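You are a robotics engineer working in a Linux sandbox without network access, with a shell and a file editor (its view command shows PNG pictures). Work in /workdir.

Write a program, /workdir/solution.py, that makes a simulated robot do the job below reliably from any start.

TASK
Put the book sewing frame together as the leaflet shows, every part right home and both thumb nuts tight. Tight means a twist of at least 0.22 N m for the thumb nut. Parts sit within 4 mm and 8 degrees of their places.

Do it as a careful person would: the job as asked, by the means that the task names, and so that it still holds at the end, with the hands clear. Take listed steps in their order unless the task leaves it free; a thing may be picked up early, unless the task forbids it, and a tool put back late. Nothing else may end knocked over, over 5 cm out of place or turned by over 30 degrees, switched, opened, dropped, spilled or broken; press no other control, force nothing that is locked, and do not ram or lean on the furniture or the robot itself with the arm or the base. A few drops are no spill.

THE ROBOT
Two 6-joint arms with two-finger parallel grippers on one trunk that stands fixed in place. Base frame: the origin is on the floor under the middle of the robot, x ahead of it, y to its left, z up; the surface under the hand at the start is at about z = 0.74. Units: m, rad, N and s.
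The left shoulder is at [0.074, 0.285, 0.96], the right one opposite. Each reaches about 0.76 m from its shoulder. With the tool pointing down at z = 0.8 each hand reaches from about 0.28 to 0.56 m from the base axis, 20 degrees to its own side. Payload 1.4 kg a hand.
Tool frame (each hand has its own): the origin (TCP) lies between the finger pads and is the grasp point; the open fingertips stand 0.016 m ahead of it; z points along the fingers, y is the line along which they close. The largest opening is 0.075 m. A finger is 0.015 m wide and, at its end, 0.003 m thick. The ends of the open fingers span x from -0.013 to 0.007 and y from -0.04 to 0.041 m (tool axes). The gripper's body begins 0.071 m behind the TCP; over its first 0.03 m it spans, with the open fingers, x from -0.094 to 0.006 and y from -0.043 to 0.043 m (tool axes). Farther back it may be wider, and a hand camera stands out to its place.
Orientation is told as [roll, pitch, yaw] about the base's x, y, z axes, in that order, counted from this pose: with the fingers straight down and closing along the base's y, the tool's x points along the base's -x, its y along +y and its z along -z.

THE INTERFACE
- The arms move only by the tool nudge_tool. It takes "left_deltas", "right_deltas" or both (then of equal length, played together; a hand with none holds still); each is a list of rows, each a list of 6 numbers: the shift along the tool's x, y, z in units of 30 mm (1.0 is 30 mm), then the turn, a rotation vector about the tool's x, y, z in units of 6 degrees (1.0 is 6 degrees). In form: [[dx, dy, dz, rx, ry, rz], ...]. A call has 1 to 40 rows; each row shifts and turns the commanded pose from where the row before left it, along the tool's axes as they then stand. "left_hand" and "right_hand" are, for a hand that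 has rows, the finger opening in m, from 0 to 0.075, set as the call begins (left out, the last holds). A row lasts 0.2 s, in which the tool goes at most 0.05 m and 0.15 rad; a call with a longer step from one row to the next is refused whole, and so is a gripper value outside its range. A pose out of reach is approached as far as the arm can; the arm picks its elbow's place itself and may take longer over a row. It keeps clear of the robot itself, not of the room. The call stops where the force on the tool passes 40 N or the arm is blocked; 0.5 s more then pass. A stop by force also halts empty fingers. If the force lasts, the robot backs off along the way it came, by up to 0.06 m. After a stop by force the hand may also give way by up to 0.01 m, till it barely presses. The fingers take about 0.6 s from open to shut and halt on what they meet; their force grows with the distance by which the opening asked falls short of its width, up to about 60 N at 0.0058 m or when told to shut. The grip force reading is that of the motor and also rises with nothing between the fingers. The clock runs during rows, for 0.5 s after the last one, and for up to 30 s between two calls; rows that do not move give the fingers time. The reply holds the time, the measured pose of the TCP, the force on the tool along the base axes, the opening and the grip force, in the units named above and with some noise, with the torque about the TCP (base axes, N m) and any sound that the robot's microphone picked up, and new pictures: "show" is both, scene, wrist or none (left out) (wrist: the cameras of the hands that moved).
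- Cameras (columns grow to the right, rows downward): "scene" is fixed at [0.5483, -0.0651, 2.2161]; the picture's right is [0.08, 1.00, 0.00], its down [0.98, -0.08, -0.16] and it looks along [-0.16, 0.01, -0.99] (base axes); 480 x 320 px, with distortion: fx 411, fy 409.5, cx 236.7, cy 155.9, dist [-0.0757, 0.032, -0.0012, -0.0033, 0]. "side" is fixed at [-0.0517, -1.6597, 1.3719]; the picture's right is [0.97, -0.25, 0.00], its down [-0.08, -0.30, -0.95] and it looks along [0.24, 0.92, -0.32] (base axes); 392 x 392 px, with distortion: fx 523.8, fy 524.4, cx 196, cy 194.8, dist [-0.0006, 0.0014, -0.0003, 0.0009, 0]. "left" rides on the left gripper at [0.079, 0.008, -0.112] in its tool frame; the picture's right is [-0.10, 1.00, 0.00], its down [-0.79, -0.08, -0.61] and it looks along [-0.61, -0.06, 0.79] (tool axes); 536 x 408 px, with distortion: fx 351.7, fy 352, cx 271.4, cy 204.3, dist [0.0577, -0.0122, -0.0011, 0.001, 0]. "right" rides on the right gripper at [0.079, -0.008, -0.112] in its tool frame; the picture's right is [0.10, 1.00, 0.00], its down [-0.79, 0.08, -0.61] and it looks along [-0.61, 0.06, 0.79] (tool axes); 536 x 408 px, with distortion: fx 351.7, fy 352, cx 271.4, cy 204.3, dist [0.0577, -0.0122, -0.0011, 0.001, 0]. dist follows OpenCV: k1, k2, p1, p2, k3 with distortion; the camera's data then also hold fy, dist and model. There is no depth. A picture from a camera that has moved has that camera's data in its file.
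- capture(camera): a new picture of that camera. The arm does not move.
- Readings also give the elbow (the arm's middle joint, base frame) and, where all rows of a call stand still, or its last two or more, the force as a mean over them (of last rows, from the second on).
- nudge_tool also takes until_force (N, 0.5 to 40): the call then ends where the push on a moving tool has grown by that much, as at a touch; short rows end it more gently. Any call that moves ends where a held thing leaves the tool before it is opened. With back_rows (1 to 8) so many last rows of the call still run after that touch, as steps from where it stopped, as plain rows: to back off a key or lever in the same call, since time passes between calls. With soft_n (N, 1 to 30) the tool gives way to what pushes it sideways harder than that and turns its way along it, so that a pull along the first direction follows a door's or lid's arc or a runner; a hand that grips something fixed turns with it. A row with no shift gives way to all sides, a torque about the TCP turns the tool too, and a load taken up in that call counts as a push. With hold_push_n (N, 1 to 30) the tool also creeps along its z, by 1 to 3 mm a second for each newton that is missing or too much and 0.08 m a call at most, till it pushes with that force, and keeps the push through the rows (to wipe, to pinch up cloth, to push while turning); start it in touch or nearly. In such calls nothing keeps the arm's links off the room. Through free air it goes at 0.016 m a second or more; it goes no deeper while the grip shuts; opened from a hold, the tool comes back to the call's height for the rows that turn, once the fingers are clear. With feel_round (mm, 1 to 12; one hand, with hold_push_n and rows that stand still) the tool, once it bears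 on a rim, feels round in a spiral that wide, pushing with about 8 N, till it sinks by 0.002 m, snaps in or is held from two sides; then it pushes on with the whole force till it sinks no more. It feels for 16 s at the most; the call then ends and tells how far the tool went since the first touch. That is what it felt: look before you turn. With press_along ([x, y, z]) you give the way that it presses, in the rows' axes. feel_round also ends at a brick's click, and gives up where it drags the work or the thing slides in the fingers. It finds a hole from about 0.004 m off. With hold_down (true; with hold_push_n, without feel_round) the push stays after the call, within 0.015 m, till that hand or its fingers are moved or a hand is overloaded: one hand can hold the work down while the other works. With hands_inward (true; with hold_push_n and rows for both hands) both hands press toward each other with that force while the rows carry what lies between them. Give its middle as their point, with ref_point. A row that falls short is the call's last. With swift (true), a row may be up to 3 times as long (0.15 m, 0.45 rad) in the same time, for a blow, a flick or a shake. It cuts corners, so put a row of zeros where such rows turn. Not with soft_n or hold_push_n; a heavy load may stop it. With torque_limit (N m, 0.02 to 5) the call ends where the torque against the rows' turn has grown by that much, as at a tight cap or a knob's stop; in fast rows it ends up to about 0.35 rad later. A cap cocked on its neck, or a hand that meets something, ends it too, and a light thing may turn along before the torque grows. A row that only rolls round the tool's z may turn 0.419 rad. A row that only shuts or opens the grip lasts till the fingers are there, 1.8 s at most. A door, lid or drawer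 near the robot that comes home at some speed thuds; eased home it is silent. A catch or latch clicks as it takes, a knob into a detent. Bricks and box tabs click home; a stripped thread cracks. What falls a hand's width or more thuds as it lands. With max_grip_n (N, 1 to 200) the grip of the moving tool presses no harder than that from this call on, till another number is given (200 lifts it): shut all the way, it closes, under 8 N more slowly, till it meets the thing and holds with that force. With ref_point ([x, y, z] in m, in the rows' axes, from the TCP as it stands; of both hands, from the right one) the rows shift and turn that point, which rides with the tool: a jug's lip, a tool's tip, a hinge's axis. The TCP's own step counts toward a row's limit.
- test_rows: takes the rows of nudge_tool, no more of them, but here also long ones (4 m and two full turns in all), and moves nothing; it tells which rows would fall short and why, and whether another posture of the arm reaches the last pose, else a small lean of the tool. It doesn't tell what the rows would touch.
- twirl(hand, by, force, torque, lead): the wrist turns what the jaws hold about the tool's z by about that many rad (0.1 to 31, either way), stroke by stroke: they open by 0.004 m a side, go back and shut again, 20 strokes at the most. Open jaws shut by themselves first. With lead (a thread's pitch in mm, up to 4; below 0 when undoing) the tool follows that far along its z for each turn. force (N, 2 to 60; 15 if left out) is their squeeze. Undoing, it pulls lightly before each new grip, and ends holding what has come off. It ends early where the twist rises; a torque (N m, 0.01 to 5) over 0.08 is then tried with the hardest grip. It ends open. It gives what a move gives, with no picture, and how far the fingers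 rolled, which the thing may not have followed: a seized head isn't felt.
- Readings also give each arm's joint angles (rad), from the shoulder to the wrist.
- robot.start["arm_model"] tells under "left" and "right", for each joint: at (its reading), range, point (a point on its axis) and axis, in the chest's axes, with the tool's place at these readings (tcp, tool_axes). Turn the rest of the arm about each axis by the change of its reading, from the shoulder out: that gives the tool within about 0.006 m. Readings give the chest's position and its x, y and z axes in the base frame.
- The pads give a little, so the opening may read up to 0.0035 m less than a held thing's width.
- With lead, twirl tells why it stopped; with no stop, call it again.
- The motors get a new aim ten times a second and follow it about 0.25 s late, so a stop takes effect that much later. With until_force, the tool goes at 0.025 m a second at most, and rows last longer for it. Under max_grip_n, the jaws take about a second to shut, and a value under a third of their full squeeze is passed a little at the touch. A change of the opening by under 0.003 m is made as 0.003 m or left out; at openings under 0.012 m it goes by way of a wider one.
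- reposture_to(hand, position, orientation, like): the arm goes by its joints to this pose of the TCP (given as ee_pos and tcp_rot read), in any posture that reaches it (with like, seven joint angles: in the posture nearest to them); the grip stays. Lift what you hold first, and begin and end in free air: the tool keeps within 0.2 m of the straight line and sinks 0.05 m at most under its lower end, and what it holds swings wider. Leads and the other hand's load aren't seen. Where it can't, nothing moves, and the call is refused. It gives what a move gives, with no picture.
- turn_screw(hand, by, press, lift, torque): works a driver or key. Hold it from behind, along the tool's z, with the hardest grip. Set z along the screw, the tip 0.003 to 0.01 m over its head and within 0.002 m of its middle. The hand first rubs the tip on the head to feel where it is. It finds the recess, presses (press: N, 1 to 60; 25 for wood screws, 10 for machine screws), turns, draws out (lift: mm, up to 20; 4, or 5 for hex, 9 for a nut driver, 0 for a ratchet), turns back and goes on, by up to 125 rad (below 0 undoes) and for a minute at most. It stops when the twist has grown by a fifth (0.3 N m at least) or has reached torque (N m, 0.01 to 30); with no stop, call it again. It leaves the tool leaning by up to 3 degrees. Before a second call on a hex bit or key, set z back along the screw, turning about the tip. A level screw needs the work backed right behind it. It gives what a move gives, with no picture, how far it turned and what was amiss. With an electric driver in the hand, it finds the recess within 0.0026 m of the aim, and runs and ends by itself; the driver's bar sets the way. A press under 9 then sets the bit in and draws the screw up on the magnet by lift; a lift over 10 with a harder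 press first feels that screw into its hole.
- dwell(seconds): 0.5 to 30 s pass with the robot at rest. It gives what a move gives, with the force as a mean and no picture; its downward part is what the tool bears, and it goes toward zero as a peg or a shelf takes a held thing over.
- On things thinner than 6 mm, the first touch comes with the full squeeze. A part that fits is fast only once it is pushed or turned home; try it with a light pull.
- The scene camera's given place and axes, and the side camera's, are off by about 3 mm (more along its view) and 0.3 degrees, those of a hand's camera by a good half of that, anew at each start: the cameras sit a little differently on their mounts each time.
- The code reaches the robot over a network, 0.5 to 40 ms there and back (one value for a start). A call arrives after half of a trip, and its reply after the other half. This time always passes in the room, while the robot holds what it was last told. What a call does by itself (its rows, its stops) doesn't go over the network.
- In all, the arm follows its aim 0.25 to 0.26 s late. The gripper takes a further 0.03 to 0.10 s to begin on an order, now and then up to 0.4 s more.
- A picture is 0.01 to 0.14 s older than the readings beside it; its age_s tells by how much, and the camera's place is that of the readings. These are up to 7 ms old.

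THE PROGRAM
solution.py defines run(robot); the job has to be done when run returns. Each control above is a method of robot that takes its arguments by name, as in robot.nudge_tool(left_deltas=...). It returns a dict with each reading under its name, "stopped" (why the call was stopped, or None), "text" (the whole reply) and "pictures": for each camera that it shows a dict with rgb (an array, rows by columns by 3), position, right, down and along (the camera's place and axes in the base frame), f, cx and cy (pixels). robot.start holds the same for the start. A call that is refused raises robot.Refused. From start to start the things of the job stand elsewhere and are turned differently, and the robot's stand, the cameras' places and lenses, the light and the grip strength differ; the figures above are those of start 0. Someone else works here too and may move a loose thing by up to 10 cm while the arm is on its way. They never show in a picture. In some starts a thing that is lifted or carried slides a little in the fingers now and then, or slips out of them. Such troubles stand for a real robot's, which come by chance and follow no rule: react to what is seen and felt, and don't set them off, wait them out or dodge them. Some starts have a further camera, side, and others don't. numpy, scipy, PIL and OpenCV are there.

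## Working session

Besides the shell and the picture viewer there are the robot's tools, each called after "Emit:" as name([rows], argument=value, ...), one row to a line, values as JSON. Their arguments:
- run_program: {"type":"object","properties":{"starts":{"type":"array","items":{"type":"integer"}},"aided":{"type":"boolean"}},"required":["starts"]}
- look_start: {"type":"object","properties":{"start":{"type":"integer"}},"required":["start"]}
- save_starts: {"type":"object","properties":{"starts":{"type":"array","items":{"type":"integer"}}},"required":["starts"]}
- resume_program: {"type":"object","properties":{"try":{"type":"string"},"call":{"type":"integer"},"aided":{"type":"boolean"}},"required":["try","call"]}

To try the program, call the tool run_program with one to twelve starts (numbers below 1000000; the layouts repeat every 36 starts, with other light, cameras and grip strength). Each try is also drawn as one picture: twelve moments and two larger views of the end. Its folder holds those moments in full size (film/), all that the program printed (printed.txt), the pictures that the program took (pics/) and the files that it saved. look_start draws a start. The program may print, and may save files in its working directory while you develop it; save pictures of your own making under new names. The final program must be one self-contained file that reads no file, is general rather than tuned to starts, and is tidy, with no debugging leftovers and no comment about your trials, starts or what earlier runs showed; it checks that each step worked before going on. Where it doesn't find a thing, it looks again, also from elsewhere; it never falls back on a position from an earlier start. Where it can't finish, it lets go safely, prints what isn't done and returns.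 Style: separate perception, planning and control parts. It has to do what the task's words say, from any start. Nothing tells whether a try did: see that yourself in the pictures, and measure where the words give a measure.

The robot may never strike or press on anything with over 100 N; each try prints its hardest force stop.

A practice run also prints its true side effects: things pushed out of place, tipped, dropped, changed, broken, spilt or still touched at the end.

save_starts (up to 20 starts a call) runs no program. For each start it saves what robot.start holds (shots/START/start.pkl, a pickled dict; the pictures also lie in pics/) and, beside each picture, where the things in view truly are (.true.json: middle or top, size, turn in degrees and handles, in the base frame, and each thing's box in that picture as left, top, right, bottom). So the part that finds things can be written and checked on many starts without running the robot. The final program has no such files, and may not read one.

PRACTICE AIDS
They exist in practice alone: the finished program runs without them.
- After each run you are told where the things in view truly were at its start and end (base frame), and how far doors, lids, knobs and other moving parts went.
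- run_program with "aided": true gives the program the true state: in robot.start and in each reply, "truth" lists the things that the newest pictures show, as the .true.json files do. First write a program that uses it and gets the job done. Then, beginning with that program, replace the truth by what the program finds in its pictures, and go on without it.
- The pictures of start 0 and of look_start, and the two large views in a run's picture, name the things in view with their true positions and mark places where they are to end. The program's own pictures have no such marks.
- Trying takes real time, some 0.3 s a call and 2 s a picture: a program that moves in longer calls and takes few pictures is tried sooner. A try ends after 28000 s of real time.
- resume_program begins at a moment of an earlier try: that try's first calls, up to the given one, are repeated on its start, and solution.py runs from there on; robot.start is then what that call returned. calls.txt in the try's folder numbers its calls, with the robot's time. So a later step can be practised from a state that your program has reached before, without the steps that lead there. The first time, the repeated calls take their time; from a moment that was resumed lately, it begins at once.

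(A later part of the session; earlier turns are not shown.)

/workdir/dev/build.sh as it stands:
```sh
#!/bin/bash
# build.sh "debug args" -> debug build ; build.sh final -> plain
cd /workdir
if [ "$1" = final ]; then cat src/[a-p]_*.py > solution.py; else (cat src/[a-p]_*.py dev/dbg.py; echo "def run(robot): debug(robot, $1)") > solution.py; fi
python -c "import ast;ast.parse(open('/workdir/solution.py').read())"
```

```bash
cd /workdir && cat src/k_arm.py src/g_bench.py
```

```text
# ======================================================================================================
# Control
# ======================================================================================================

ROW_UNITS = np.array([0.03] * 3 + [6 * DEG] * 3)
STIFFNESS = np.array([80.0, 80, 80, 10, 10, 10])
SCATTER = np.array([2.0, 3.0, 4.5, 3.2, 2.3, 2.6]) * 1e-3


def read_tool(reply, side):
    turn = Rotation.from_euler("xyz", reply[side + "_tcp_rot"]).as_matrix()
    return pose(reply[side + "_ee_pos"], turn @ FINGERS_DOWN)


class Lag:
    """Learns how far each joint trails its aim: a bias, and friction against the way it goes."""

    DOUBT = np.array([[1, 3, 3, 3, 2, 1], [1.5, 4, 4, 3, 2, 2]]).T * 1e-3

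    def __init__(self):
        self.parts = np.array([np.zeros(6), [6, 6.5, 15, 11, 11.7, 11.5]]).T * 1e-3
        self.covariance = self.DOUBT[:, :, None] ** 2 * np.eye(2)

    def lead(self, q, change):
        """How far past its goal each joint has to be aimed to make this change. Friction grows with the load."""
        upper, fore, wrist = np.cumsum(q[1:4])
        hand = math.sin(wrist) * (1 + math.cos(q[4])) / 2
        loads = np.abs([0, 2.3 * (hand + 4 * math.sin(fore - 0.25) + 6.5 * math.sin(upper)), 0, 10 * hand, 0, 0])
        return self.parts[:, 0] + (self.parts[:, 1] + loads * 1e-3) * np.clip(change / 0.0005, -1, 1)

    def forget(self, distance):
        self.covariance += min(1.0, distance / 0.25) * ((0.7 * self.DOUBT[:, :, None]) ** 2 * np.eye(2) - self.covariance)

    def learn(self, change, miss):
        for k in np.flatnonzero(abs(change) > 0.0005):
            row = np.array([1, np.sign(change[k])])
            cross = self.covariance[k] @ row
            gain = cross / (row @ cross + SCATTER[k] ** 2)
            self.parts[k] += gain * np.clip(miss[k], -0.012, 0.012)
            self.covariance[k] -= np.outer(gain, cross)


class Arm:
    """Drives one arm by its joints, aiming past each goal by the lag that the joint's friction takes up."""

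    SLOP = spread(0.7, 0.2)

    def __init__(self, robot, world, side):
        self.robot, self.world, self.side = robot, world, side
        base = np.add(robot.start["chest position"], robot.start["arm_model"][side]["point"][0])
        self.kinematics = Kinematics([base[0], base[1], robot.start["chest position"][2]])
        self.linkage = Linkage(world, self.kinematics)
        self.hand = world.put(Node(world, side), self.linkage, np.eye(4), self.SLOP)
        self.held, self.hold = None, None
        self.bound_for, self.shunned = None, []
        self.lag = Lag()
        self.command = read_tool(robot.start, side)
        self.aim = self.linkage.q = self.kinematics.joints(self.command)
        self.in_step = False
        self._read(robot.start)

    @property
    def q(self):
        return self.linkage.q

    def tool(self):
        return self.hand.pose()

    def spans(self, grip):
        """Whether the fingers stand as far apart as they would in a grip."""
        return abs(self.opening + 1.3 * MM - grip.width) < 2.5 * MM

    def balls(self):
        return np.vstack([*placed_balls(self.tool(), hand_balls(self.opening)), arm_balls(self.kinematics, self.q)])

    def joints(self, tool):
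        """The joint readings that put the hand at a pose near its present one."""
        tool = tool @ inverse(self.hand.local)
        q = self.linkage.joints(tool, self.linkage.leaning)
        if np.isnan(q).any():
            raise Setback(f"the {self.side} arm does not reach")
        return self._past_play(q)

    def _past_play(self, q):
        leaning = np.clip(self.linkage.leaning + (q - self.q) / 0.0005, -1, 1)
        return np.clip(q + Linkage.PLAY * (leaning - self.linkage.leaning), LOWEST_JOINTS - 0.03, HIGHEST_JOINTS + 0.02)

    def _read(self, reply):
        q = self.kinematics.joints(read_tool(reply, self.side))
        moved = np.nan_to_num(q - self.q)
        self.linkage.leaning = np.clip(self.linkage.leaning + moved / np.maximum(Linkage.PLAY, 0.002), -1, 1)
        self.linkage.q = self.q + moved
        self.world.fade(self.hand, 0.96 * math.exp(-norm(moved) / 0.8), self.SLOP)
        self.opening = reply[self.side + "_width"]
        self.reply = reply

    def synchronise(self):
        """Gives the robot the commanded pose outright, since rows only tell it changes."""
        angles = Rotation.from_matrix(self.command[:3, :3] @ FINGERS_DOWN).as_euler("xyz")
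        try:
            self._read(self.robot.reposture_to(hand=self.side, position=self.command[:3, 3].tolist(),
                                               orientation=angles.tolist()))
            self.in_step = True
        except self.robot.Refused:
            pass

    def lose_step(self):
        self.aim, self.command, self.in_step = self.q, self.kinematics.tool(self.q), False

    def send(self, aims, still=0, opening=None, **options):
        """Plays joint aims, a row for each. Returns False where the robot ended the call early."""
        rows = []
        for aim in aims:
            aim = np.clip(aim, LOWEST_JOINTS - [0, 0, 0.1, 0.05, 0.08, 0.06], HIGHEST_JOINTS + 0.04)
            twist = twist_between(self.command, self.kinematics.tool(aim))
            count = math.ceil(max(norm(twist[:3]) / 0.045, norm(twist[3:]) / 0.14, 1e-6))
            for k in range(count):
                tool = self.kinematics.tool(self.aim + (aim - self.aim) * (k + 1) / count)
                rows.append((twist_between(self.command, tool) / ROW_UNITS).tolist())
                self.command = tool
            self.aim = aim
        rows += [[0.0] * 6] * still
        if opening is not None:
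            options[self.side + "_hand"] = float(opening)
        for k in range(0, len(rows), 40):
            self._read(self.robot.nudge_tool(**{self.side + "_deltas": rows[k:k + 40]}, **options))
            if self.reply["stopped"] or "out of reach" in self.reply["text"]:
                self.lose_step()
                return False
        return True

    def offset_for(self, point, force, torque=(0, 0, 0)):
        """How far the aim has to be shifted for the hand to exert a force and a torque at a point."""
        wrench = np.concatenate([force, torque + np.cross(point - self.tool()[:3, 3], force)])
        return self.kinematics.jacobian(self.q).T @ wrench / STIFFNESS

    def twist(self):
        """The clockwise torque of the hand: the mean of what the robot reckons and what the roll's lag tells."""
        by_lag = STIFFNESS[5] * (self.aim - self.q - self.lag.lead(self.q, 1))[5] / -self.tool()[2, 2]
        return (by_lag + self.reply[self.side + "_torque"][2]) / 2

    def follow(self, path, still=1, extra=0.0, learn=True, **options):
        """Moves through joint angles, a row for each."""
        changes = np.diff([self.q, *path], axis=0)
        aims = [q + self.lag.lead(q, change) + extra for q, change in zip(path, changes)]
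        before = self.q
        if not self.send(aims, still, **options):
            raise Setback(f"the {self.side} arm stopped: {self.reply['stopped'] or 'out of reach'}")
        self.lag.forget(way_length(before, self.q) + 0.003)
        if learn:
            self.lag.learn(changes[-1], path[-1] - self.q)

    def line(self, tool, step=0.008, **options):
        start = self.tool()
        twist = twist_between(start, tool)
        count = max(1, math.ceil(max(norm(twist[:3]) / step, norm(twist[3:]) / 0.1)))
        self.follow([self.joints(start @ from_twist(twist * (k + 1) / count)) for k in range(count)], **options)

    def effects(self, point):
        """How a point that rides with the hand shifts and turns with each joint."""
        return adjoint(pose(self.tool()[:3, 3] - point)) @ self.linkage.jacobian()

    def settle(self, tool, point, weights, tries=3):
        """Steps toward a pose, by as few joints as will do, till the weighted miss at a point of the hand is under 1."""
        subsets = np.array(list(itertools.product((0, 1), repeat=6)))
        for _ in range(tries):
            now = self.tool()
            miss = weights @ np.concatenate([apply(tool, point) - apply(now, point), rot_vector(tool @ inverse(now))])
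            if norm(miss) < 1:
                return True
            effects = (weights @ self.effects(apply(now, point))) * subsets[:, None]
            changes = np.linalg.pinv(effects) @ miss * subsets
            left = norm((effects @ changes[..., None])[..., 0] - miss) ** 2 + 0.5 * ((effects * SCATTER) ** 2).sum((1, 2))
            self.follow([self._past_play(self.q + changes[1 + left[1:].argmin()])])
        return False

    def dip(self, point, depth):
        """Lowers a point by the shoulder alone, so that friction keeps the other joints just where they are."""
        change = -np.eye(6)[1] * depth / self.effects(point)[2, 1]
        self.follow([self.q + change * share for share in ((0.35, 0.7, 1) if depth > 0 else (1,))], learn=False)

    def grip(self, opening, still=3, **options):
        """Lets the joints go slack, and moves the fingers if an opening is given."""
        self.send([self.q + self.lag.lead(self.q, 0)], still, opening, **options)


# ------------------------------------------------------------------------------------------------------
# Finding things on the table
# ------------------------------------------------------------------------------------------------------

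TABLE_LEVEL = 0.74
FURNITURE = ("bed", "stand")
HALF_TURN = pose(axes=rot_z(math.pi))
LEAFLET, LEAFLET_LEAN = Shape(ANY, 1000).box((0, 0, 160), (4, 420, 330)), pose(axes=rot_y(35 * DEG))

# What makes wood and red things stand out from the table in log(red, green, blue), even in a coarse picture.
HUES = {WOOD: (2, -1, 0), WALNUT: (1, -1, 0), RED: (1.2, -1, 0)}

# Each material's log(red / green) and log(blue / green) from close by, and how much they vary.
TINTS = {WOOD: ((0.29, -0.38), (0.14, 0.2)), WALNUT: ((0.33, -0.23), (0.15, 0.16)), BRASS: ((0.3, -1.0), (0.25, 0.55)),
         TEAL: ((-0.37, 0.05), (0.2, 0.14)), RED: ((0.85, -0.12), (0.38, 0.2)), BLACK: ((0.02, 0), (0.17, 0.17))}

# How far a part may be off in its seat, in its own axes, and may shift in the fingers at a touch, in the tool's.
SEATED_PLAY = {"anchor": spread((0.5, 0.5, 0.1), (2, 0.3, 1.5)), "upright": spread((0.4, 0.4, 0.1), (0.2, 0.2, 1)),
               "collar": spread((0.3, 0.3, 0.1), 0), "crossbar": spread((0.5, 0.5, 0.1), (0.2, 0.1, 0.2)),
               "nut": spread((0.3, 0.3, 0.1), (1, 1, 15)), "hanger": spread((0.5, 0.5, 0.1), (0.5, 0.5, 2))}
IN_HAND_PLAY = spread((0.3, 0.05, 0.3), (0.1, 1, 0.1))


def resting(kind, tilt, spin=0):
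    """A thing's pose as it lies on the plane z = 0."""
    axes = rot_x(tilt * DEG) @ rot_z(spin * DEG)
    return pose(-(KINDS[kind].shape.surface @ axes[2]).min() * Z, axes)


def level_frame(thing):
    """The base's axes at a thing's middle, in the thing's own frame."""
    return pose(thing.shape.middle, thing.pose()[:3, :3].T)


def middle_of(thing):
    return apply(thing.pose(), thing.shape.middle)


def sight_range(shape):
    return 0.38 + 2 * shape.radius


def hull(pixels):
    return cv2.convexHull(np.asarray(pixels, np.float32).reshape(-1, 2))[:, 0]


def centroid(polygon):
    moments = cv2.moments(polygon)
    return np.array([moments["m10"], moments["m01"]]) / moments["m00"] if moments["m00"] > 1 else polygon.mean(0)


def overlap(a, b):
    shared = cv2.intersectConvexConvex(a, b)[0]
    return shared / max(cv2.contourArea(a) + cv2.contourArea(b) - shared, 1e-6)


def on_level(picture, pixels, level):
    lens = picture.camera.pose()
    rays = picture.rays(pixels) @ lens[:3, :3].T
    return lens[:3, 3] + rays * ((level - lens[2, 3]) / np.minimum(rays[:, 2:], -0.05))


def silhouette(picture, seen):
    """The outline of points in the camera's axes, cut off at the picture's border."""
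    return hull(np.clip(picture.project(seen), 0, picture.size - 1))


class Bench:
    """The things on the table, as far as the pictures have shown them."""

    # The share of a thing's edges that has to be found in a picture: at first, and at the least.
    CLEAR_MATCH, FAIR_MATCH = 0.67, 0.55

    def __init__(self, world, arms, eyes):
        self.world, self.arms, self.eyes = world, arms, eyes
        self.things = {kind: [Node(world, kind, spec.shape) for _ in range(spec.count)] for kind, spec in KINDS.items()}
        self.bed = self.things["bed"][0]
        self.level, self.outline, self.leaflet = TABLE_LEVEL, None, None
        self.unread = self.things["bed"] + self.things["stand"]
        self.demand = self.CLEAR_MATCH

    def knows(self, thing):
        return thing in self.world.things

    def lose(self, thing):
        if self.knows(thing):
            self.world.hand_over(thing, None)
            self.world.things.remove(thing)

    def take_up(self, part, arm, grip):
        """Notes that a part is in a hand, whose fingers have centred it between them."""
        self.world.hand_over(part, arm.hand)
        arm.held, arm.hold, tool = part, grip, inverse(part.local)
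        self.world.loosen(part, spread((0.6, 3, 0.6), 0 if grip.stretch else 8), tool)
        self.world.loosen(part, spread(0, (2.5, 2.5, 3 if len(grip.lines) == 1 else 0.6)), pose(tool[:3, 3]))
        points = (np.outer(grip.stretch, Z) if grip.stretch else np.array(grip.holds)) * MM
        if len(grip.lines) == 1:
            points = np.vstack([points, points[0] + 0.02 * np.cross(Z, grip.lines[0])])
        rows = np.hstack([np.tile(tool[:3, 1], (len(points), 1)), np.cross(points, tool[:3, 1])])
        self.world.constrain(part, arm.hand, rows, -apply(part.local, points)[:, 1], 0.25 * MM)

    def missing(self):
        """The kinds of which something has yet to be found."""
        waiting = [kind for kind, _ in stand_load(1)] if self.unread else []
        return [kind for kind, things in self.things.items() if kind not in waiting and not all(map(self.knows, things))]

    def inset(self, points):
        """How far points lie inside the table's outline."""
        inward = unit(np.roll(self.outline, -1, 0) - self.outline) @ [[0, 1], [-1, 0]]
        return (points[..., :2] @ inward.T - (self.outline * inward).sum(1)).min(-1)

    def floor(self, point):
        """The level of what lies under a point."""
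        for thing in filter(self.knows, self.things["bed"] + self.things["stand"]):
            top = thing.shape.solids[0].half
            if (abs(apply(inverse(thing.pose()), point)) < top)[:2].all():
                return self.level + 2 * top[2]
        return self.level

    def overlook(self):
        """Finds the table and the large things with the scene camera. Returns places where something else lies."""
        picture = self.eyes.take("scene")
        if self.outline is None:
            self._find_table(picture)
        for kind in ("bed", "stand", "crossbar"):
            for thing in self._discover(picture, kind, np.inf):
                self.world.loosen(thing, spread((3, 3, 0), (0, 0, 1.2)))
        return [place for _, place in self._blobs(picture, "nut")]

    def look(self, arm):
        """Takes a picture with a hand camera. Tells for each thing whether it was found; None if out of view."""
        picture = self.eyes.take(arm.side)
        eye = picture.camera.pose()[:3, 3]
        near = [thing for thing in self.world.things if norm(middle_of(thing) - eye) < sight_range(thing.shape)]
        seen = {thing: self._follow(picture, thing) for thing in sorted(near, key=lambda thing: -thing.shape.radius)}
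        for thing in filter(seen.get, self.unread[:]):
            (self._read_bed if thing is self.bed else self._read_stand)(picture, thing)
        for kind in self.missing():
            seen.update((thing, True) for thing in self._discover(picture, kind, sight_range(KINDS[kind].shape)))
        return seen

    def _follow(self, picture, thing):
        """Corrects the world by a thing's edges, and widens the search where it may have slid. Tells whether it was found."""
        match = self.eyes.fit(picture, thing).best()
        if match is None:
            return None
        if match.share < 0.75 and (thing.parent is None or thing.parent.shape is None):
            slide, about = spread((6, 6, 0), (0, 0, min(10, 0.4 / thing.shape.radius))), level_frame(thing)
            if thing.parent is not None:
                slide, about = spread((5, 0.3, 8), (0.5, 10, 0.5)), inverse(thing.local)
            doubt = self.world.doubt(thing, picture.camera) + adjoint(about) @ slide @ adjoint(about).T
            wider = self.eyes.fit(picture, thing, doubt).best()
            if wider and wider.share > max(self.FAIR_MATCH, match.share + 0.1) and wider.score > match.score + 8:
                self.world.loosen(thing, slide, about)
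                match = wider
        if match.share > 0.5:
            self.world.absorb(thing, picture.camera, match)
        return bool(match.share > 0.5)

    def _find_table(self, picture):
        """Finds the outline of the green table top and the leaflet that stands on it."""
        green = picture.logs(1) @ np.float32([-0.7, 1, -0.3])
        green = cv2.morphologyEx((green > 0.5 * np.percentile(green, 88)).astype(np.uint8), cv2.MORPH_OPEN, np.ones((3, 3)))
        contours = cv2.findContours(green, cv2.RETR_EXTERNAL, cv2.CHAIN_APPROX_SIMPLE)[0]
        self.outline = hull(on_level(picture, max(contours, key=cv2.contourArea), self.level)[:, :2]).astype(float)
        blue = cv2.dilate(picture.logs(1)[..., 2], np.ones((3, 3)))
        paper = (1 - green) * np.clip((blue - np.median(blue[green > 0])) / 0.4, 0, 1)
        looks = cv2.GaussianBlur(np.dstack([paper, green]).astype(np.float32), (0, 0), 1.5)
        face = [(0.7 * z, y, z) for y in np.linspace(-0.195, 0.195, 7) for z in (0.012, 0.07, 0.14, 0.22)]
        around = [(-0.012, y, 0) for y in np.linspace(-0.2, 0.2, 7)] + [(0.004, y, 0) for y in (-0.24, -0.225, 0.225, 0.24)]
        chance, back = np.random.default_rng(0), inverse(picture.camera.pose())
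        best, scope = np.array([[0.7, 0, 0]]), np.array([0.3, 0.5, 0.9])
        for count in (20000, 200, 100, 50):
            tries = (best + scope * chance.uniform(-1, 1, (count, len(best), 3))).reshape(-1, 3)
            poses = pose(tries * [1, 1, 0] + self.level * Z, rot_z(tries[:, 2]))
            values = sample(looks, picture.project(apply(back @ poses, np.array(face + around))))
            scores = values[:, :len(face), 0].mean(1) + values[:, len(face):, 1].mean(1)
            order = np.argsort(-scores * (self.inset(apply(poses, 0.1 * X)) > 0))
            best, scope, self.leaflet = tries[order[:30]], scope / 6, poses[order[0]]

    def _read_bed(self, picture, bed):
        """Finds out along which side of the bed its slots are."""
        plain, bed.shape, scores = bed.shape, bed_shape(), []
        for _ in range(2):
            match = self.eyes.fit(picture, bed).best()
            scores.append(match.score if match else 0)
            self.world.relabel(bed, HALF_TURN)
        if scores[1] > scores[0]:
            self.world.relabel(bed, HALF_TURN)
        if abs(scores[0] - scores[1]) > 20:
            self.unread.remove(bed)
        else:
            bed.shape = plain

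    def _read_stand(self, picture, stand):
        """Finds out which way round a stand is, and so where its parts are."""
        def load(turn, outer):
            parts = []
            for kind, local in stand_load(outer):
                parts.append(next(part for part in self.things[kind] if not self.knows(part)))
                self.world.put(parts[-1], stand, turn @ local, SEATED_PLAY[kind] + spread((0.5, 0.5, 0), 0))
            return parts

        options = []
        for form in itertools.product(KINDS["stand"].symmetries, (1, -1)):
            parts = load(*form)
            matches = [self.eyes.fit(picture, part).best() for part in parts]
            options.append((sum(match.share for match in matches if match), form))
            for part in parts:
                self.lose(part)
                part.local = np.eye(4)
        (second, _), (best, form) = sorted(options, key=lambda option: option[0])[-2:]
        if best > max(1.5, second + 0.7):
            self.unread.remove(stand)
            self.world.relabel(stand, form[0])
            stand.shape = stand_shape(form[1])
            for part in load(np.eye(4), form[1]):
                self._follow(picture, part)

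    def _unexplained(self, picture, known):
        """A mask of where a picture shows the table, or things on it that are not among the known ones."""
        back = inverse(picture.camera.pose())
        grid = np.stack(np.meshgrid(*(np.arange(2, size, 4) for size in picture.size)), -1)
        places = on_level(picture, grid, self.level + 0.01)
        free = self.inset(places) > -0.025
        if picture.camera.name in self.arms:
            free &= ~LEAFLET.hides(*(apply(inverse(self.leaflet @ LEAFLET_LEAN), p) for p in (inverse(back)[:3, 3], places)), 0.008)
        mask = cv2.resize(free.reshape(grid.shape[:2]).astype(np.uint8), picture.size.tolist()) * (1 - picture.covered)
        for seen in (apply(back @ thing.pose(), thing.shape.surface) for thing in known):
            if (seen[:, 2] > 0.02).any():
                outline = np.round(hull(picture.project(seen[seen[:, 2] > 0.02]))).astype(np.int32)
                cv2.polylines(cv2.fillConvexPoly(mask, outline, 0), [outline], True, 0, 3)
        return mask

    def _regions(self, picture, material):
        """Masks of where a material shows, from generous ones to strict ones."""
        if picture.camera.name not in self.arms:
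            mask, hue = self._unexplained(picture, self.world.things), picture.logs(1) @ np.float32(HUES[material])
            return [mask * (hue > level) for level in np.linspace(*np.percentile(hue[mask > 0], [40, 100]), 14)[2:-1]]
        alike = [thing for thing in self.world.things if material in (WOOD, WALNUT) or thing.name not in FURNITURE]
        mask, logs, (tint, scope) = self._unexplained(picture, alike), picture.logs(1.5), TINTS[material]
        strangeness = norm((logs[..., ::2] - logs[..., 1:2] - tint) / scope)
        return [mask * (strangeness < level) for level in np.linspace(1.1, 0.6, 6)]

    def _blobs(self, picture, kind):
        """Outlines and places of the patches that have a kind's colour and about its size, the boldest first."""
        spec, back, blobs = KINDS[kind], inverse(picture.camera.pose()), []
        sides = np.sort(np.ptp(spec.shape.surface, axis=0))
        least = np.min([np.sort(np.ptp(apply(resting(kind, *rest), spec.shape.patch)[:, :2], axis=0)) for rest in spec.rests], 0)
        for region in self._regions(picture, spec.shape.kind):
            for contour in cv2.findContours(region, cv2.RETR_LIST, cv2.CHAIN_APPROX_SIMPLE)[0]:
                area, outline = -cv2.contourArea(contour, True), hull(contour)
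                if area < max(3, 0.6 * cv2.contourArea(outline)):
                    continue
                place = on_level(picture, centroid(outline), self.level + 0.027 + sides[0] / 2)[0]
                place = on_level(picture, centroid(outline), self.floor(place) + sides[0] / 2)[0]
                scale = picture.focal[0] / apply(back, place)[2]
                length = max(cv2.minAreaRect(outline)[1]) / scale
                if 0.4 * least.prod() < area / scale ** 2 < 2 * sides[1:].prod() and 0.65 * least[1] < length < 1.6 * sides[2]:
                    same = next((b for b in blobs if norm(b[0][1] - place) < 0.4 * sides[1:].mean()), None)
                    if same is None:
                        blobs.append(same := [])
                    same.append((outline, place))
        return [same[len(same) // 2] for same in sorted(blobs, key=len, reverse=True)[:8]]

    def _guesses(self, picture, kind, outline, place, former):
        """The resting poses in which a thing would fill a patch's outline, turned as little as may be from the former."""
        spec, back, guesses = KINDS[kind], inverse(picture.camera.pose()), [(0, None)]
        above = on_level(picture, centroid(outline), self.level + 0.035)[0]
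        patches = {len(points): points for points in (spec.shape.patch, spec.shape.surface)}.values()
        for rest, floor, patch in itertools.product(spec.rests, {self.level, self.floor(above)}, patches):
            span = math.pi / (spec.turns if rest[0] % 180 == 0 else 1)
            for yaw in heading(former) + np.arange(-span, span, min(0.26, 0.016 / spec.shape.radius)):
                placed = pose(axes=rot_z(yaw)) @ resting(kind, *rest)
                middle = apply(placed, patch).mean(0)
                placed[:3, 3] += [*(place - middle)[:2], floor]
                for _ in range(3):
                    drawn = silhouette(picture, apply(back @ placed, patch))
                    wanted, got = on_level(picture, [centroid(outline), centroid(drawn)], floor + middle[2])
                    placed[:3, 3] += wanted - got
                if floor in (self.level, self.floor(apply(placed, spec.shape.middle))):
                    guesses.append((overlap(drawn, outline), placed))
        enough = max(0.4, max(share for share, _ in guesses) - 0.012 / spec.shape.radius - 0.02)
        return [placed for share, placed in guesses if share >= enough]

    def _discover(self, picture, kind, within):
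        """Fits the missing things of a kind to the patches of a picture, and returns those that were found."""
        lost, found = [thing for thing in self.things[kind] if not self.knows(thing)], []
        for outline, place in self._blobs(picture, kind) if lost else ():
            thing = min(lost, key=lambda thing: norm(middle_of(thing) - place), default=None)
            fresh = all(norm(middle_of(other) - place) > 0.5 * other.shape.radius for other in found)
            whole = picture.shows(picture.rays(outline + 3 * unit(outline - centroid(outline))), 0).all()
            near = norm(place - picture.camera.pose()[:3, 3]) < within
            if thing and fresh and whole and near and self._identify(picture, thing, outline, place):
                lost.remove(thing)
                found.append(thing)
        return found

    def _identify(self, picture, thing, outline, place):
        """Tries to fit a thing to a patch: at rest, or leaning on something where that fits far better."""
        def suppose(placed, covariance):
            self.world.put(thing, None, placed, spread(0, (0, 0, 8 * (thing.name == "hanger"))))
            self.world.loosen(thing, covariance, level_frame(thing))
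            return self.eyes.fit(picture, thing)

        def in_view(placed):
            return self.eyes.unhidden(picture, apply(placed, thing.shape.surface), (thing,)).mean() > 0.8

        former, size, close, tries = thing.local, thing.shape.radius, picture.camera.name in self.arms, []
        seed = spread((2 + 15 * size, 2 + 15 * size, 0), (0, 0, min(8, 0.4 / size)))
        guesses = [guess for guess in self._guesses(picture, thing.name, outline, place, former) if not close or in_view(guess)]
        guesses.sort(key=lambda guess: -suppose(guess, seed).promise())
        for lean in (spread(0, 0), spread((0, 0, 3), (10, 10, 0)))[:1 + (close and thing.name not in FURNITURE)]:
            for guess in guesses[:3]:
                match = suppose(guess, seed + lean).best(least=25)
                if match and match.share > self.demand + 0.08 * lean.any():
                    tries.append((match.score - 0.15 * match.count * lean.any(), guess, lean, match))
        if not tries:
            self.lose(thing)
            thing.local = former
            return False
        _, guess, lean, match = max(tries, key=lambda entry: entry[0])
        suppose(guess, spread((20, 20, 0), (0, 0, 10)) + lean)
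        self.world.absorb(thing, picture.camera, match)
        return True
```

```bash
cd /workdir && cat dev/dbg.py && dev/build.sh "resume='028_start3', step=8, tries=3"
```

```text
# ---- development aids (not part of the final program) ----
import pickle as _pk, time as _tm, traceback as _tb
np.set_printoptions(precision=1, suppress=True, linewidth=190)
_S = dict(n=0, calls=0, t=0, truth=[], depth=0, step=0, skip=0, job=None, im=None, stop=None)
_LOG = open('log.txt', 'w')
def log(*a): print(*a, file=_LOG, flush=True)
def show(T): return f"{T[:3, 3] * 1e3} {rot_vector(T) / DEG}"
class _Robot:
    def __init__(s, r): s.r = r; s.start = r.start; s.Refused = r.Refused
    def __getattr__(s, k):
        def f(**kw):
            _S['calls'] += 1
            try: r = getattr(s.r, k)(**kw)
            except s.Refused as e: log('  !! refused', k, e); raise
            _S['t'] = r.get('t', _S['t'])
            if k == 'capture': _S['truth'] = r.get('truth') or []
            else:
                odd = [l for l in r['text'].split('\n') if not l.startswith(('left_', 'right_', 'chest', 't:')) and 'joints allow' not in l]
                if odd: log('  !!', _S['calls'], k, odd)
            return r
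        return f
def _flush():
    if _S['im'] is not None: cv2.imwrite(f"d{_S['n']:03d}_{_S['cam']}.jpg", _S['im'][..., ::-1], [1, 80]); _S['im'] = None
def _wrap(cls, name):
    def deco(g):
        f = getattr(cls, name); setattr(cls, name, lambda *a, **k: g(f, *a, **k)); getattr(cls, name).__name__ = name
    return deco
@_wrap(Eyes, 'picture')
def _(f, self, name, data):
    _flush(); p = f(self, name, data); _S['n'] += 1; p.n = _S['n']; _S['data'] = data; _S['pic'] = p
    im = (255 * (np.asarray(data['rgb']) / 255.) ** 0.75).astype(np.uint8)
    _S.update(cam=name, im=cv2.resize(im, None, fx=2, fy=2, interpolation=cv2.INTER_CUBIC))
    return p
def _draw(eyes, thing, col):
    picture, T = _S['pic'], thing.pose()
    S = inverse(picture.camera.pose()) @ T; eye = inverse(S)[:3, 3]; E = thing.shape.edges(eye)
    k = eyes.unhidden(picture, apply(T, E.points), (thing,)) & ~thing.shape.hides(eye, E.points + 0.001 * E.outward, -0.15 * MM)
    for u, v in picture.project(apply(S, E.points[k])): cv2.circle(_S['im'], (int(round(2 * u + .5)), int(round(2 * v + .5))), 1, col, -1)
_NAMES = dict(bed='frame bed', stand='parts stand', crossbar='crossbar', upright='upright', collar='height collar', nut='thumb nut', anchor='tape anchor', hanger='tape hanger')
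def _true(thing):
    c = [t for t in _S['truth'] if t['name'] == _NAMES[thing.name] and 'centre' in t]
    return min(c, key=lambda t: norm(middle_of(thing) - t['centre']), default=None)
def _err(thing):
    t = _true(thing)
    if t is None: return ''
    return f"err {(middle_of(thing) - t['centre']) * 1e3} tilt {math.acos(min(1, abs(thing.pose()[2, 2]))) / DEG:.0f}/{t.get('tilt')} yaw {heading(thing.pose()) / DEG:.0f}/{t.get('yaw')}"
@_wrap(Eyes, 'fit')
def _(f, self, picture, thing, *a):
    e = f(self, picture, thing, *a); e.thing = thing; return e
@_wrap(EdgeFit, 'best')
def _(f, self, *a, **k):
    m = f(self, *a, **k)
    if m is not None and hasattr(self, 'thing'): _S.setdefault('ms', {}).setdefault(self.thing, []).append(m)
    return m
def _report(bench, seen):
    for th, ms in _S.pop('ms', {}).items():
        r = seen.get(th, bench.knows(th)); m = max(ms, key=lambda m: m.score)
        log(f"    p{_S['n']} {th.name} {r} {ms[0].share:.2f}" + (f">{m.share:.2f}" if len(ms) > 1 else '') + f"/{m.count}", m.twist[:3] * 1e3, m.twist[3:] / DEG, _err(th) if bench.knows(th) else '')
        if bench.knows(th): _draw(bench.eyes, th, (0, 255, 255) if r else (255, 0, 255))
@_wrap(Bench, 'look')
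def _(f, self, arm):
    if _S.get('dump'):
        import io; b = io.BytesIO(); _P(b).dump((self, arm))
        seen = f(self, arm); _report(self, seen)
        _pk.dump((b.getvalue(), _S['data'], _S['truth']), open(f"l{_S['n']:03d}.pkl", 'wb')); return seen
    seen = f(self, arm); _report(self, seen); return seen
@_wrap(Bench, 'overlook')
def _(f, self):
    r = f(self); _report(self, {}); log('  overlook', [tuple(np.round(p[:2] * 100).astype(int).tolist()) for p in r]); _pk.dump((self.outline, self.leaflet), open('table.pkl', 'wb'))
    back = inverse(_S['pic'].camera.pose())
    for P in (np.column_stack([self.outline, np.full(len(self.outline), .74)]), apply(self.leaflet, np.array([[0, -.21, 0], [0, .21, 0], [.185, .21, .265], [.185, -.21, .265]]))):
        cv2.polylines(_S['im'], [np.round(2 * _S['pic'].project(apply(back, P))).astype(np.int32)], True, (255, 255, 0))
    return r
def _word(a):
    if isinstance(a, Node): return f"{a.name}{np.round(middle_of(a) * 1e3).astype(int)}"
    if isinstance(a, Arm): return a.side
    if isinstance(a, Seat): return f"{a.kind}@{a.x}"
    if isinstance(a, Transfer): return f"{a.arm.side} w{a.grip.width} cost {a.cost:.1f} endtilt {math.atan2(-(a.goal @ a.grasp)[2, 0], -(a.goal @ a.grasp)[2, 2]):.2f}"
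    if isinstance(a, np.ndarray) and a.shape in ((3,), (4, 4)): return str(np.round((a if a.ndim == 1 else a[:3, 3]) * 1e3).astype(int))
    return ''
for _name in ('view', 'pick', 'put_down', 'insert', 'drag', 'screw', 'nip_up', 'slide_home'):
    @_wrap(Hands, _name)
    def _(f, self, *a, _name=_name, **k):
        log(f"  > {_name} c{_S['calls']} p{_S['n']}", *filter(None, map(_word, a))); return f(self, *a, **k)
@_wrap(Arm, 'twist')
def _(f, self):
    r = f(self); log(f"    twist {r:.2f} read {self.reply[self.side + '_torque'][2]} q5 {self.q[5]:.2f} lag {(self.aim - self.q)[5] * 1e3:.0f} w {self.opening}", self.tool()[:3, 3] * 1e3); return r
@_wrap(Hunt, 'rule_out')
def _(f, self, tried): log('   miss', tried * [1e3, 1e3, 1 / DEG]); return f(self, tried)
@_wrap(Fitting, 'landing')
def _(f, self, h): r = f(self, h); log('    landing', r * [1e3, 1e3, 1 / DEG], f"h {(self.height() - h) * 1e3:.1f}"); return r
@_wrap(Job, 'recover')
def _(f, self, trouble):
    log(f"  !! SETBACK c{_S['calls']} p{_S['n']}", trouble, [x.name for x in _tb.extract_tb(trouble.__traceback__) if x.name not in ('_', '<lambda>')][1:]); return f(self, trouble)
class _Stop(Exception): pass
_SHARED = {**{('shape', k): v.shape for k, v in KINDS.items()}, **{('grip', k, i): g for k, v in KINDS.items() for i, g in enumerate(v.grips)}}
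class _P(_pk.Pickler):
    def persistent_id(self, o):
        if isinstance(o, _Robot): return 'robot'
        if isinstance(o, (Shape, Grip)): return next((k for k, v in _SHARED.items() if v is o), None)
        return o.__name__ if isinstance(o, type) and globals().get(o.__name__) is o else None
class _U(_pk.Unpickler):
    def persistent_load(self, n): return _S['robot'] if n == 'robot' else _SHARED[n] if isinstance(n, tuple) else globals()[n]
@_wrap(Job, 'persist')
def _(f, self, action, *a, **k):
    if _S['depth'] == 0:
        _S['step'] += 1
        if _S['step'] < _S['skip']: return
        _P(open(f"s{_S['step']:02d}.pkl", 'wb')).dump((self, _S['calls']))
        if _S['stop'] and _S['step'] >= _S['stop']: raise _Stop
    log(f"= step {_S['step']} {action.__name__}", *filter(None, map(_word, a[:1])), f"c{_S['calls']} t{_S['t']:.0f} real {_tm.time() - _S['t0']:.0f}")
    _S['depth'] += 1
    try: return f(self, action, *a, **{**k, **({'tries': _S['tries']} if _S['tries'] else {})})
    finally: _S['depth'] -= 1
def debug(robot, resume=None, step=0, stop=None, tries=None, dump=True):
    _S.update(dump=dump, robot=_Robot(robot), skip=step, stop=stop, t0=_tm.time(), tries=tries)
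    if resume: job, _S['calls'] = _U(open(f'/workdir/runs/{resume}/s{step:02d}.pkl', 'rb')).load()
    else: job = Job(_S['robot'])
    try:
        job.build(); job.withdraw(); log('= DONE')
    except _Stop: log('= STOP')
    except Setback as e: log('= FAILED', e)
    except Exception: log('= CRASH', _tb.format_exc())
    log(f"= end c{_S['calls']} t{_S['t']:.0f} real {_tm.time() - _S['t0']:.0f} cpu {_tm.process_time():.0f}"); _flush()
```

```bash
cd /workdir && tail -1 solution.py && ls runs | tail -4
```

```text
def run(robot): debug(robot, resume='028_start3', step=8, tries=3)
027_start25
027_start8
028_start3
028_start6
```

Emit:
resume_program(try="028_start3", call=213, aided=true)

```text
start 3: the program ran to its end; ended at 567 s after 223 calls; force stops 0; side effects: frame upright is still touched; picture: runs/029_start3/film.png
truly, at the start (base frame, m): frame bed middle [0.477, 0.168, 0.753], turned -85.0 degrees; tape anchor middle [0.378, 0.5, 0.773], turned -102.0 degrees; tape hanger middle [0.64, 0.486, 0.747], turned -30.0 degrees; tape anchor middle [0.366, 0.442, 0.773], turned -102.0 degrees; tape hanger middle [0.274, 0.385, 0.747], turned 6.0 degrees; tape anchor middle [0.445, -0.201, 0.773], turned -107.0 degrees; tape hanger middle [0.337, -0.099, 0.747], turned 7.0 degrees; tape anchor middle [0.462, -0.144, 0.773], turned -107.0 degrees; tape hanger middle [0.454, -0.042, 0.747], turned -24.0 degrees; upright middle [0.465, 0.545, 0.84], turned -102.0 degrees; height collar middle [0.394, 0.56, 0.778], turned -102.0 degrees; upright middle [0.498, -0.283, 0.84], turned -107.0 degrees; height collar middle [0.428, -0.261, 0.778], turned -107.0 degrees; crossbar middle [0.32, 0.143, 0.748], turned 84.0 degrees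; thumb nut middle [0.249, 0.198, 0.749], turned 119.0 degrees; thumb nut middle [0.26, -0.252, 0.749], turned -23.0 degrees
truly, at the end (base frame, m): frame bed middle [0.477, 0.168, 0.753], turned -85.0 degrees; tape anchor middle [0.43, 0.246, 0.771], turned -85.0 degrees; tape hanger middle [0.277, 0.599, 0.747], turned 57.0 degrees; tape anchor middle [0.434, 0.192, 0.771], turned -85.0 degrees; tape hanger middle [0.274, 0.385, 0.747], turned 6.0 degrees; tape anchor middle [0.444, 0.084, 0.771], turned -85.0 degrees; tape hanger middle [0.337, -0.099, 0.747], turned 7.0 degrees; tape anchor middle [0.44, 0.139, 0.771], turned -85.0 degrees; tape hanger middle [0.351, -0.256, 0.747], turned -164.0 degrees; upright middle [0.425, 0.295, 0.877], turned 0.0 degrees; height collar middle [0.394, 0.56, 0.778], turned -102.0 degrees; upright middle [0.498, -0.282, 0.84], turned -107.0 degrees; height collar middle [0.428, -0.261, 0.778], turned -107.0 degrees; crossbar middle [0.32, 0.143, 0.748], turned 84.0 degrees; thumb nut middle [0.249, 0.198, 0.749], turned 119.0 degrees; thumb nut middle [0.26, -0.252, 0.749], turned -23.0 degrees
```

```bash
cd /workdir && cat runs/029_start3/log.txt | cut -c1-200 | head -120
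```

```text
= step 8 fit upright@-132 c213 t0 real 0
  > pick c213 p0 upright[467 548 840] left w0.027 cost 1.2 endtilt -0.48
    p1 stand True 0.97/159 [1.1 0.8 1.5] [ 0.  -0.2 -0.2] 
    p1 upright True 0.63/64 [0.4 0.3 0.6] [-0.4  0.6 -0.1] err [1.9 2.5 0. ] tilt 0/0 yaw -102/-102.0
    p1 collar True 0.80/47 [ 0.2 -0.1 -0. ] [0. 0. 0.] err [1.2 2.9 0. ] tilt 0/0 yaw -102/-102.0
    p2 stand True 0.98/145 [-1.4 -1.5  0.1] [-0.2  0.1  0.1] 
    p2 upright True 0.82/74 [-0.2 -0.3  0.1] [-0.1  0.   0.1] err [1.9 2.5 0. ] tilt 0/0 yaw -102/-102.0
    p2 collar True 0.73/51 [ 0.1 -0.1 -0.1] [ 0. -0.  0.] err [1.1 2.9 0. ] tilt 0/0 yaw -102/-102.0
    p3 stand True 0.99/141 [-0.4 -0.3  0.5] [-0.1  0.   0. ] 
    p3 upright True 0.90/57 [ 0.6 -0.3 -0. ] [ 0.1 -0.2  0. ] err [2.3 2.4 0.6] tilt 1/1 yaw -102/-106.0
    p3 collar True 0.80/31 [ 0.3  0.1 -0.2] [ 0.  0. -0.] err [1.2 2.8 0. ] tilt 0/0 yaw -102/-102.0
  > insert c224 p3 left bed[480 171 753] [-132  -40    8]
    p4 bed True 0.97/75 [-0.7 -0.7  0.2] [-0.1 -0.   0.1] err [3.  2.6 0. ] tilt 0/0 yaw -85/-85.0
    p4 crossbar True 0.76/30 [-0.5 -0.2 -0.2] [-0.1  0.   0.1] err [3.2 1.9 0. ] tilt 0/0 yaw 84/84.0
    p4 stand True 0.61>0.62/66 [ 0.2  0.6 -0.2] [ 0.  -0.  -0.2] 
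    p4 upright True 0.84/57 [-0.1 -0.2  0. ] [-0.   0.1  0. ] err [2.8 2.3 0.8] tilt 1/1 yaw 5/1.0
    p4 hanger True 0.56>0.78/98 [-2.9 -1.4 -0.5] [-1.4  3.8  0.9] err [1.8 2.  0.3] tilt 78/80 yaw 6/6.0
    p4 nut True 0.94/25 [ 0.  -0.3  1.3] [-0.1  0.8  0. ] err [3.2 1.3 0.4] tilt 4/0 yaw -17/119.0
    p5 bed True 0.96/74 [-0.4 -0.3 -0.3] [-0.   0.1 -0. ] err [3.1 2.6 0. ] tilt 0/0 yaw -85/-85.0
    p5 crossbar True 0.75>0.75/30 [-0.3 -1.  -0.1] [-0.   0.   0.4] err [3.3 1.9 0. ] tilt 0/0 yaw 84/84.0
    p5 stand True 0.57>0.58/63 [ 0.   0.3 -0. ] [ 0.   0.  -0.1] 
    p5 upright True 0.80/57 [-0.1 -0.1  0.1] [-0.  0.  0.] err [3.1 1.6 0.3] tilt 0/0 yaw 5/1.0
    p5 hanger True 0.70>0.70/98 [-0.3 -0.4 -0.1] [-0.1  0.2  0.2] err [1.9 2.1 0.2] tilt 78/80 yaw 6/6.0
    p5 nut True 0.93/24 [ 0.1 -0.2  0.2] [0.2 0.5 0. ] err [3.3 1.2 0.4] tilt 4/0 yaw -17/119.0
    landing [ 0.1  0.1 -0.1] h 5.0
   miss [ 0.1  0.1 -0.1]
    landing [-0.1 -0.2  0.3] h 3.1
   miss [-0.1 -0.2  0.3]
    p6 bed True 0.96/72 [-0.9 -1.4 -0.7] [-0.2  0.1 -0. ] err [3.1 2.6 0. ] tilt 0/0 yaw -85/-85.0
    p6 crossbar True 0.76/29 [-0.4 -0.1 -0. ] [-0.   0.   0.1] err [3.3 1.8 0. ] tilt 0/0 yaw 84/84.0
    p6 stand True 0.59>0.59/62 [-0.   0.4  0. ] [-0.   0.  -0.1] 
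    p6 upright True 0.76/60 [-2.3 -6.5 -0. ] [-2.8  1.1  0. ] err [3.2 0.6 0.1] tilt 2/1 yaw 5/1.0
    p6 hanger True 0.68>0.69/98 [-0.2 -0.3 -0. ] [0.  0.1 0.4] err [2.  2.1 0.1] tilt 78/80 yaw 6/6.0
    p6 anchor True 0.98/15 [0.1 0.1 0. ] [-0.4  0.  -0.2] err [ 2.7  2.2 -0. ] tilt 0/0 yaw -86/-85.0
    p6 nut True 0.91/25 [-0.   0.   0.6] [0.3 0.5 0.1] err [3.3 1.2 0.5] tilt 4/0 yaw -17/119.0
    landing [ 0.   0.8 -0.5] h 3.7
   miss [ 0.   0.8 -0.5]
    landing [ 0.7 -0.9  0.2] h 3.9
   miss [ 0.7 -0.9  0.2]
    p7 bed True 0.93/74 [-0.3 -0.4 -0.3] [-0.1  0.  -0. ] err [3.3 2.7 0. ] tilt 0/0 yaw -85/-85.0
    p7 crossbar True 0.77/19 [-0.5 -0.2 -0. ] [-0.   0.   0.1] err [3.5 1.9 0. ] tilt 0/0 yaw 84/84.0
    p7 stand True 0.64>0.64/73 [-0.1  0.4  0.2] [-0.   0.  -0.2] 
    p7 upright True 0.76/56 [-0.5 -2.1  0.4] [-1.1  0.3  0. ] err [3.4 2.  0.1] tilt 1/0 yaw 5/1.0
    p7 hanger True 0.67>0.67/98 [-0.  -0.3 -0.1] [-0.   0.   0.1] err [2.1 2.2 0. ] tilt 78/80 yaw 6/6.0
    p7 anchor True 0.91/29 [ 0.  -0.7  0.1] [-1.2  0.1  0.2] err [ 2.6  2.2 -0.1] tilt 1/0 yaw -86/-85.0
    p7 nut True 0.87/14 [0.  0.  0.1] [ 0.1 -0.  -0. ] err [3.5 1.3 0.5] tilt 4/0 yaw -17/119.0
    landing [-0.9 -0.6  0.7] h 4.0
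   miss [-0.9 -0.6  0.7]
    landing [1.1 0.4 0.1] h 3.8
   miss [1.1 0.4 0.1]
    p8 bed True 0.90/74 [-1.4 -0.6 -0.6] [-0.1  0.1  0.1] err [3.5 2.8 0. ] tilt 0/0 yaw -85/-85.0
    p8 crossbar True 0.88/17 [-0.6 -0.2  0.2] [0.  0.  0.1] err [3.7 1.9 0. ] tilt 0/0 yaw 84/84.0
    p8 stand True 0.70>0.70/87 [-0.1  0.4  0.1] [ 0.   0.  -0.2] 
    p8 upright True 0.76/44 [-1.4 -4.   0.2] [-1.8  0.6 -0. ] err [3.7 2.3 1. ] tilt 1/1 yaw 5/0.0
    p8 hanger True 0.67>0.69/98 [-0.1 -0.4 -0.1] [-0.  0.  0.] err [ 2.3  2.4 -0.1] tilt 78/80 yaw 6/6.0
    p8 anchor True 0.70/42 [-0.  -0.1  0. ] [-0.2  0.   0.1] err [ 2.8  2.3 -0.1] tilt 1/0 yaw -85/-85.0
    landing [-0.6  0.9  0.8] h 4.9
   miss [-0.6  0.9  0.8]
    landing [-0.4 -1.7  0.5] h 3.6
   miss [-0.4 -1.7  0.5]
    p9 bed True 0.89/73 [-0.4 -0.7 -0.1] [-0.1  0.  -0. ] err [3.7 2.8 0. ] tilt 0/0 yaw -85/-85.0
    p9 crossbar True 0.99/16 [-0.3 -0.1  0.1] [0.  0.  0.1] err [3.9 2.  0. ] tilt 0/0 yaw 84/84.0
    p9 stand True 0.72>0.71/92 [0.  0.3 0.2] [ 0.   0.  -0.1] 
    p9 upright True 0.75>0.82/42 [-2.  -0.3  7.5] [-0.7  1.  -0.1] err [4.  2.2 0.5] tilt 2/2 yaw 5/0.0
    p9 hanger True 0.70>0.72/98 [-0.2 -0.5 -0. ] [-0. -0. -0.] err [ 2.5  2.6 -0.2] tilt 78/80 yaw 6/6.0
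    p9 anchor True 0.72/42 [0.1 0.  0. ] [-0.1 -0.  -0.2] err [ 3.1  2.4 -0.1] tilt 1/0 yaw -86/-85.0
    landing [-1.7 -0.1  0.6] h 4.6
   miss [-1.7 -0.1  0.6]
    landing [0.3 1.5 0.5] h 4.1
   miss [0.3 1.5 0.5]
    p10 bed True 0.88/58 [-0.4 -0.7 -0. ] [-0.1  0.  -0. ] err [3.9 2.9 0. ] tilt 0/0 yaw -85/-85.0
    p10 stand True 0.75>0.75/108 [ 0.1 -0.   0.3] [-0.  0.  0.] 
    p10 upright True 0.76/57 [ -2.4 -10.7   0.2] [-5.   1.1 -0. ] err [ 4.7  2.5 -0.1] tilt 2/2 yaw 5/0.0
    p10 hanger True 0.72>0.75/96 [-0.3 -0.5 -0.2] [ 0.1 -0.2  0. ] err [ 2.7  2.8 -0.4] tilt 78/80 yaw 6/6.0
    p10 anchor True 0.72/42 [0.1 0.  0. ] [-0.1  0.  -0.1] err [ 3.3  2.5 -0.1] tilt 1/0 yaw -86/-85.0
    landing [1.2 0.  0.2] h 4.7
   miss [1.2 0.  0.2]
    landing [ 0.1 -0.9 -0.6] h 4.0
   miss [ 0.1 -0.9 -0.6]
    p11 bed True 0.85/52 [-0.4 -0.5  0. ] [-0.   0.1 -0.1] err [4.1 3.  0. ] tilt 0/0 yaw -85/-85.0
    p11 stand True 0.75/113 [-0.   0.1  0. ] [-0. -0. -0.] 
    p11 upright True 0.74>0.74/63 [-1.5 -7.   0.6] [-3.3  0.7 -0. ] err [5.1 1.9 0.7] tilt 4/4 yaw 4/-2.0
    p11 hanger True 0.70>0.72/96 [-0.3 -0.5 -0.2] [-0.  0.  0.] err [ 3.   3.  -0.5] tilt 78/80 yaw 6/6.0
    p11 anchor True 0.71/37 [-0.2  0.  -0. ] [-0.1 -0.1  0.1] err [ 3.6  2.6 -0.1] tilt 1/0 yaw -86/-85.0
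    landing [-1.1  0.8 -0.3] h 4.8
   miss [-1.1  0.8 -0.3]
    landing [ 0.6 -2.   1.8] h 4.5
   miss [ 0.6 -2.   1.8]
    p12 bed True 0.87/48 [-0.3 -0.4 -0.2] [-0.1  0.1 -0. ] err [4.4 3.  0. ] tilt 0/0 yaw -85/-85.0
    p12 stand True 0.77/119 [ 0.1 -0.1  0.4] [-0.   0.1  0. ] 
    p12 upright True 0.71>0.71/73 [-1.1 -5.1  0.4] [-2.4  0.5 -0. ] err [5.  2.7 0.5] tilt 1/2 yaw 6/1.0
    p12 hanger True 0.74>0.77/96 [-0.  -0.4 -0.2] [ 0.1 -0.3 -0. ] err [ 3.2  3.2 -0.6] tilt 78/80 yaw 6/6.0
    p12 anchor True 0.53/56 [ 0.  0. -0.] [-0.1  0.  -0. ] err [ 3.8  2.7 -0.1] tilt 1/0 yaw -86/-85.0
    landing [ 0.7  0.6 -0.9] h 4.3
   miss [ 0.7  0.6 -0.9]
  !! SETBACK c331 p12 the upright does not go in ['fit', 'insert', 'find_way_in']
  > insert c332 p12 left bed[481 171 753] [-132  -40    8]
    p13 bed True 0.95/46 [ 0.1 -0.7  0.2] [-0.   0.  -0.1] err [4.6 3.1 0. ] tilt 0/0 yaw -85/-85.0
    p13 stand True 0.81/155 [-0.1  0.2  0.2] [-0.  0. -0.] 
    p13 upright True 0.81/79 [-0.9 -3.9  0. ] [-1.9  0.5 -0. ] err [4.2 2.1 0.9] tilt 2/2 yaw 5/0.0
    p13 hanger True 0.81/96 [ 0.  -0.2 -0.1] [ 0.  -0.  -0.1] err [ 3.4  3.3 -0.7] tilt 78/80 yaw 6/6.0
    p13 anchor True 0.83/33 [-0.5  0.8 -0.1] [-0.3 -0.  -0. ] err [ 4.2  2.9 -0. ] tilt 1/0 yaw -86/-85.0
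    p14 bed True 0.98/42 [ 0.4 -0.5  0.3] [ 0.  -0.  -0.1] err [4.8 3.1 0. ] tilt 0/0 yaw -85/-85.0
    p14 stand True 0.82/144 [-0.   0.1  0.2] [-0.  0. -0.] 
    p14 upright True 0.76/83 [ 0.1 -0.1  0.1] [-0. -0. -0.] err [4.7 1.9 0.1] tilt 0/0 yaw 5/-1.0
    p14 hanger True 0.79/96 [ 0.1 -0.4 -0.1] [ 0. -0. -0.] err [ 3.8  3.5 -0.8] tilt 78/80 yaw 6/6.0
    p14 anchor True 0.91/15 [-0.6  0.4 -0.1] [ 0.  0. -0.] err [ 4.6  3.2 -0. ] tilt 1/0 yaw -86/-85.0
    landing [-0.1  0.3  0.2] h 4.8
   miss [-0.1  0.3  0.2]
    landing [-0.2 -0.5  0.5] h 4.7
   miss [-0.2 -0.5  0.5]
    p15 bed True 0.93/39 [-0.4 -0.4 -0.2] [-0.1  0.   0. ] err [5.  3.2 0. ] tilt 0/0 yaw -85/-85.0
    p15 stand True 0.83/151 [ 0.1 -0.1  0.2] [-0.  0.  0.] 
    p15 upright True 0.76/90 [-2.  -7.7 -0.1] [-3.7  0.9  0. ] err [5.4 2.  0.4] tilt 2/3 yaw 5/-1.0
    p15 hanger True 0.76/96 [ 0.1 -0.2 -0.1] [ 0. -0. -0.] err [ 3.9  3.6 -0.9] tilt 78/80 yaw 6/6.0
    p15 anchor True 0.64/35 [-0.5  0.8 -0.2] [0.  0.1 0.2] err [ 4.8  3.3 -0. ] tilt 1/0 yaw -86/-85.0
    landing [ 0.9  0.3 -0.4] h 3.0
   miss [ 0.9  0.3 -0.4]
    landing [ 0.3  1.5 -1. ] h 4.1
   miss [ 0.3  1.5 -1. ]
```

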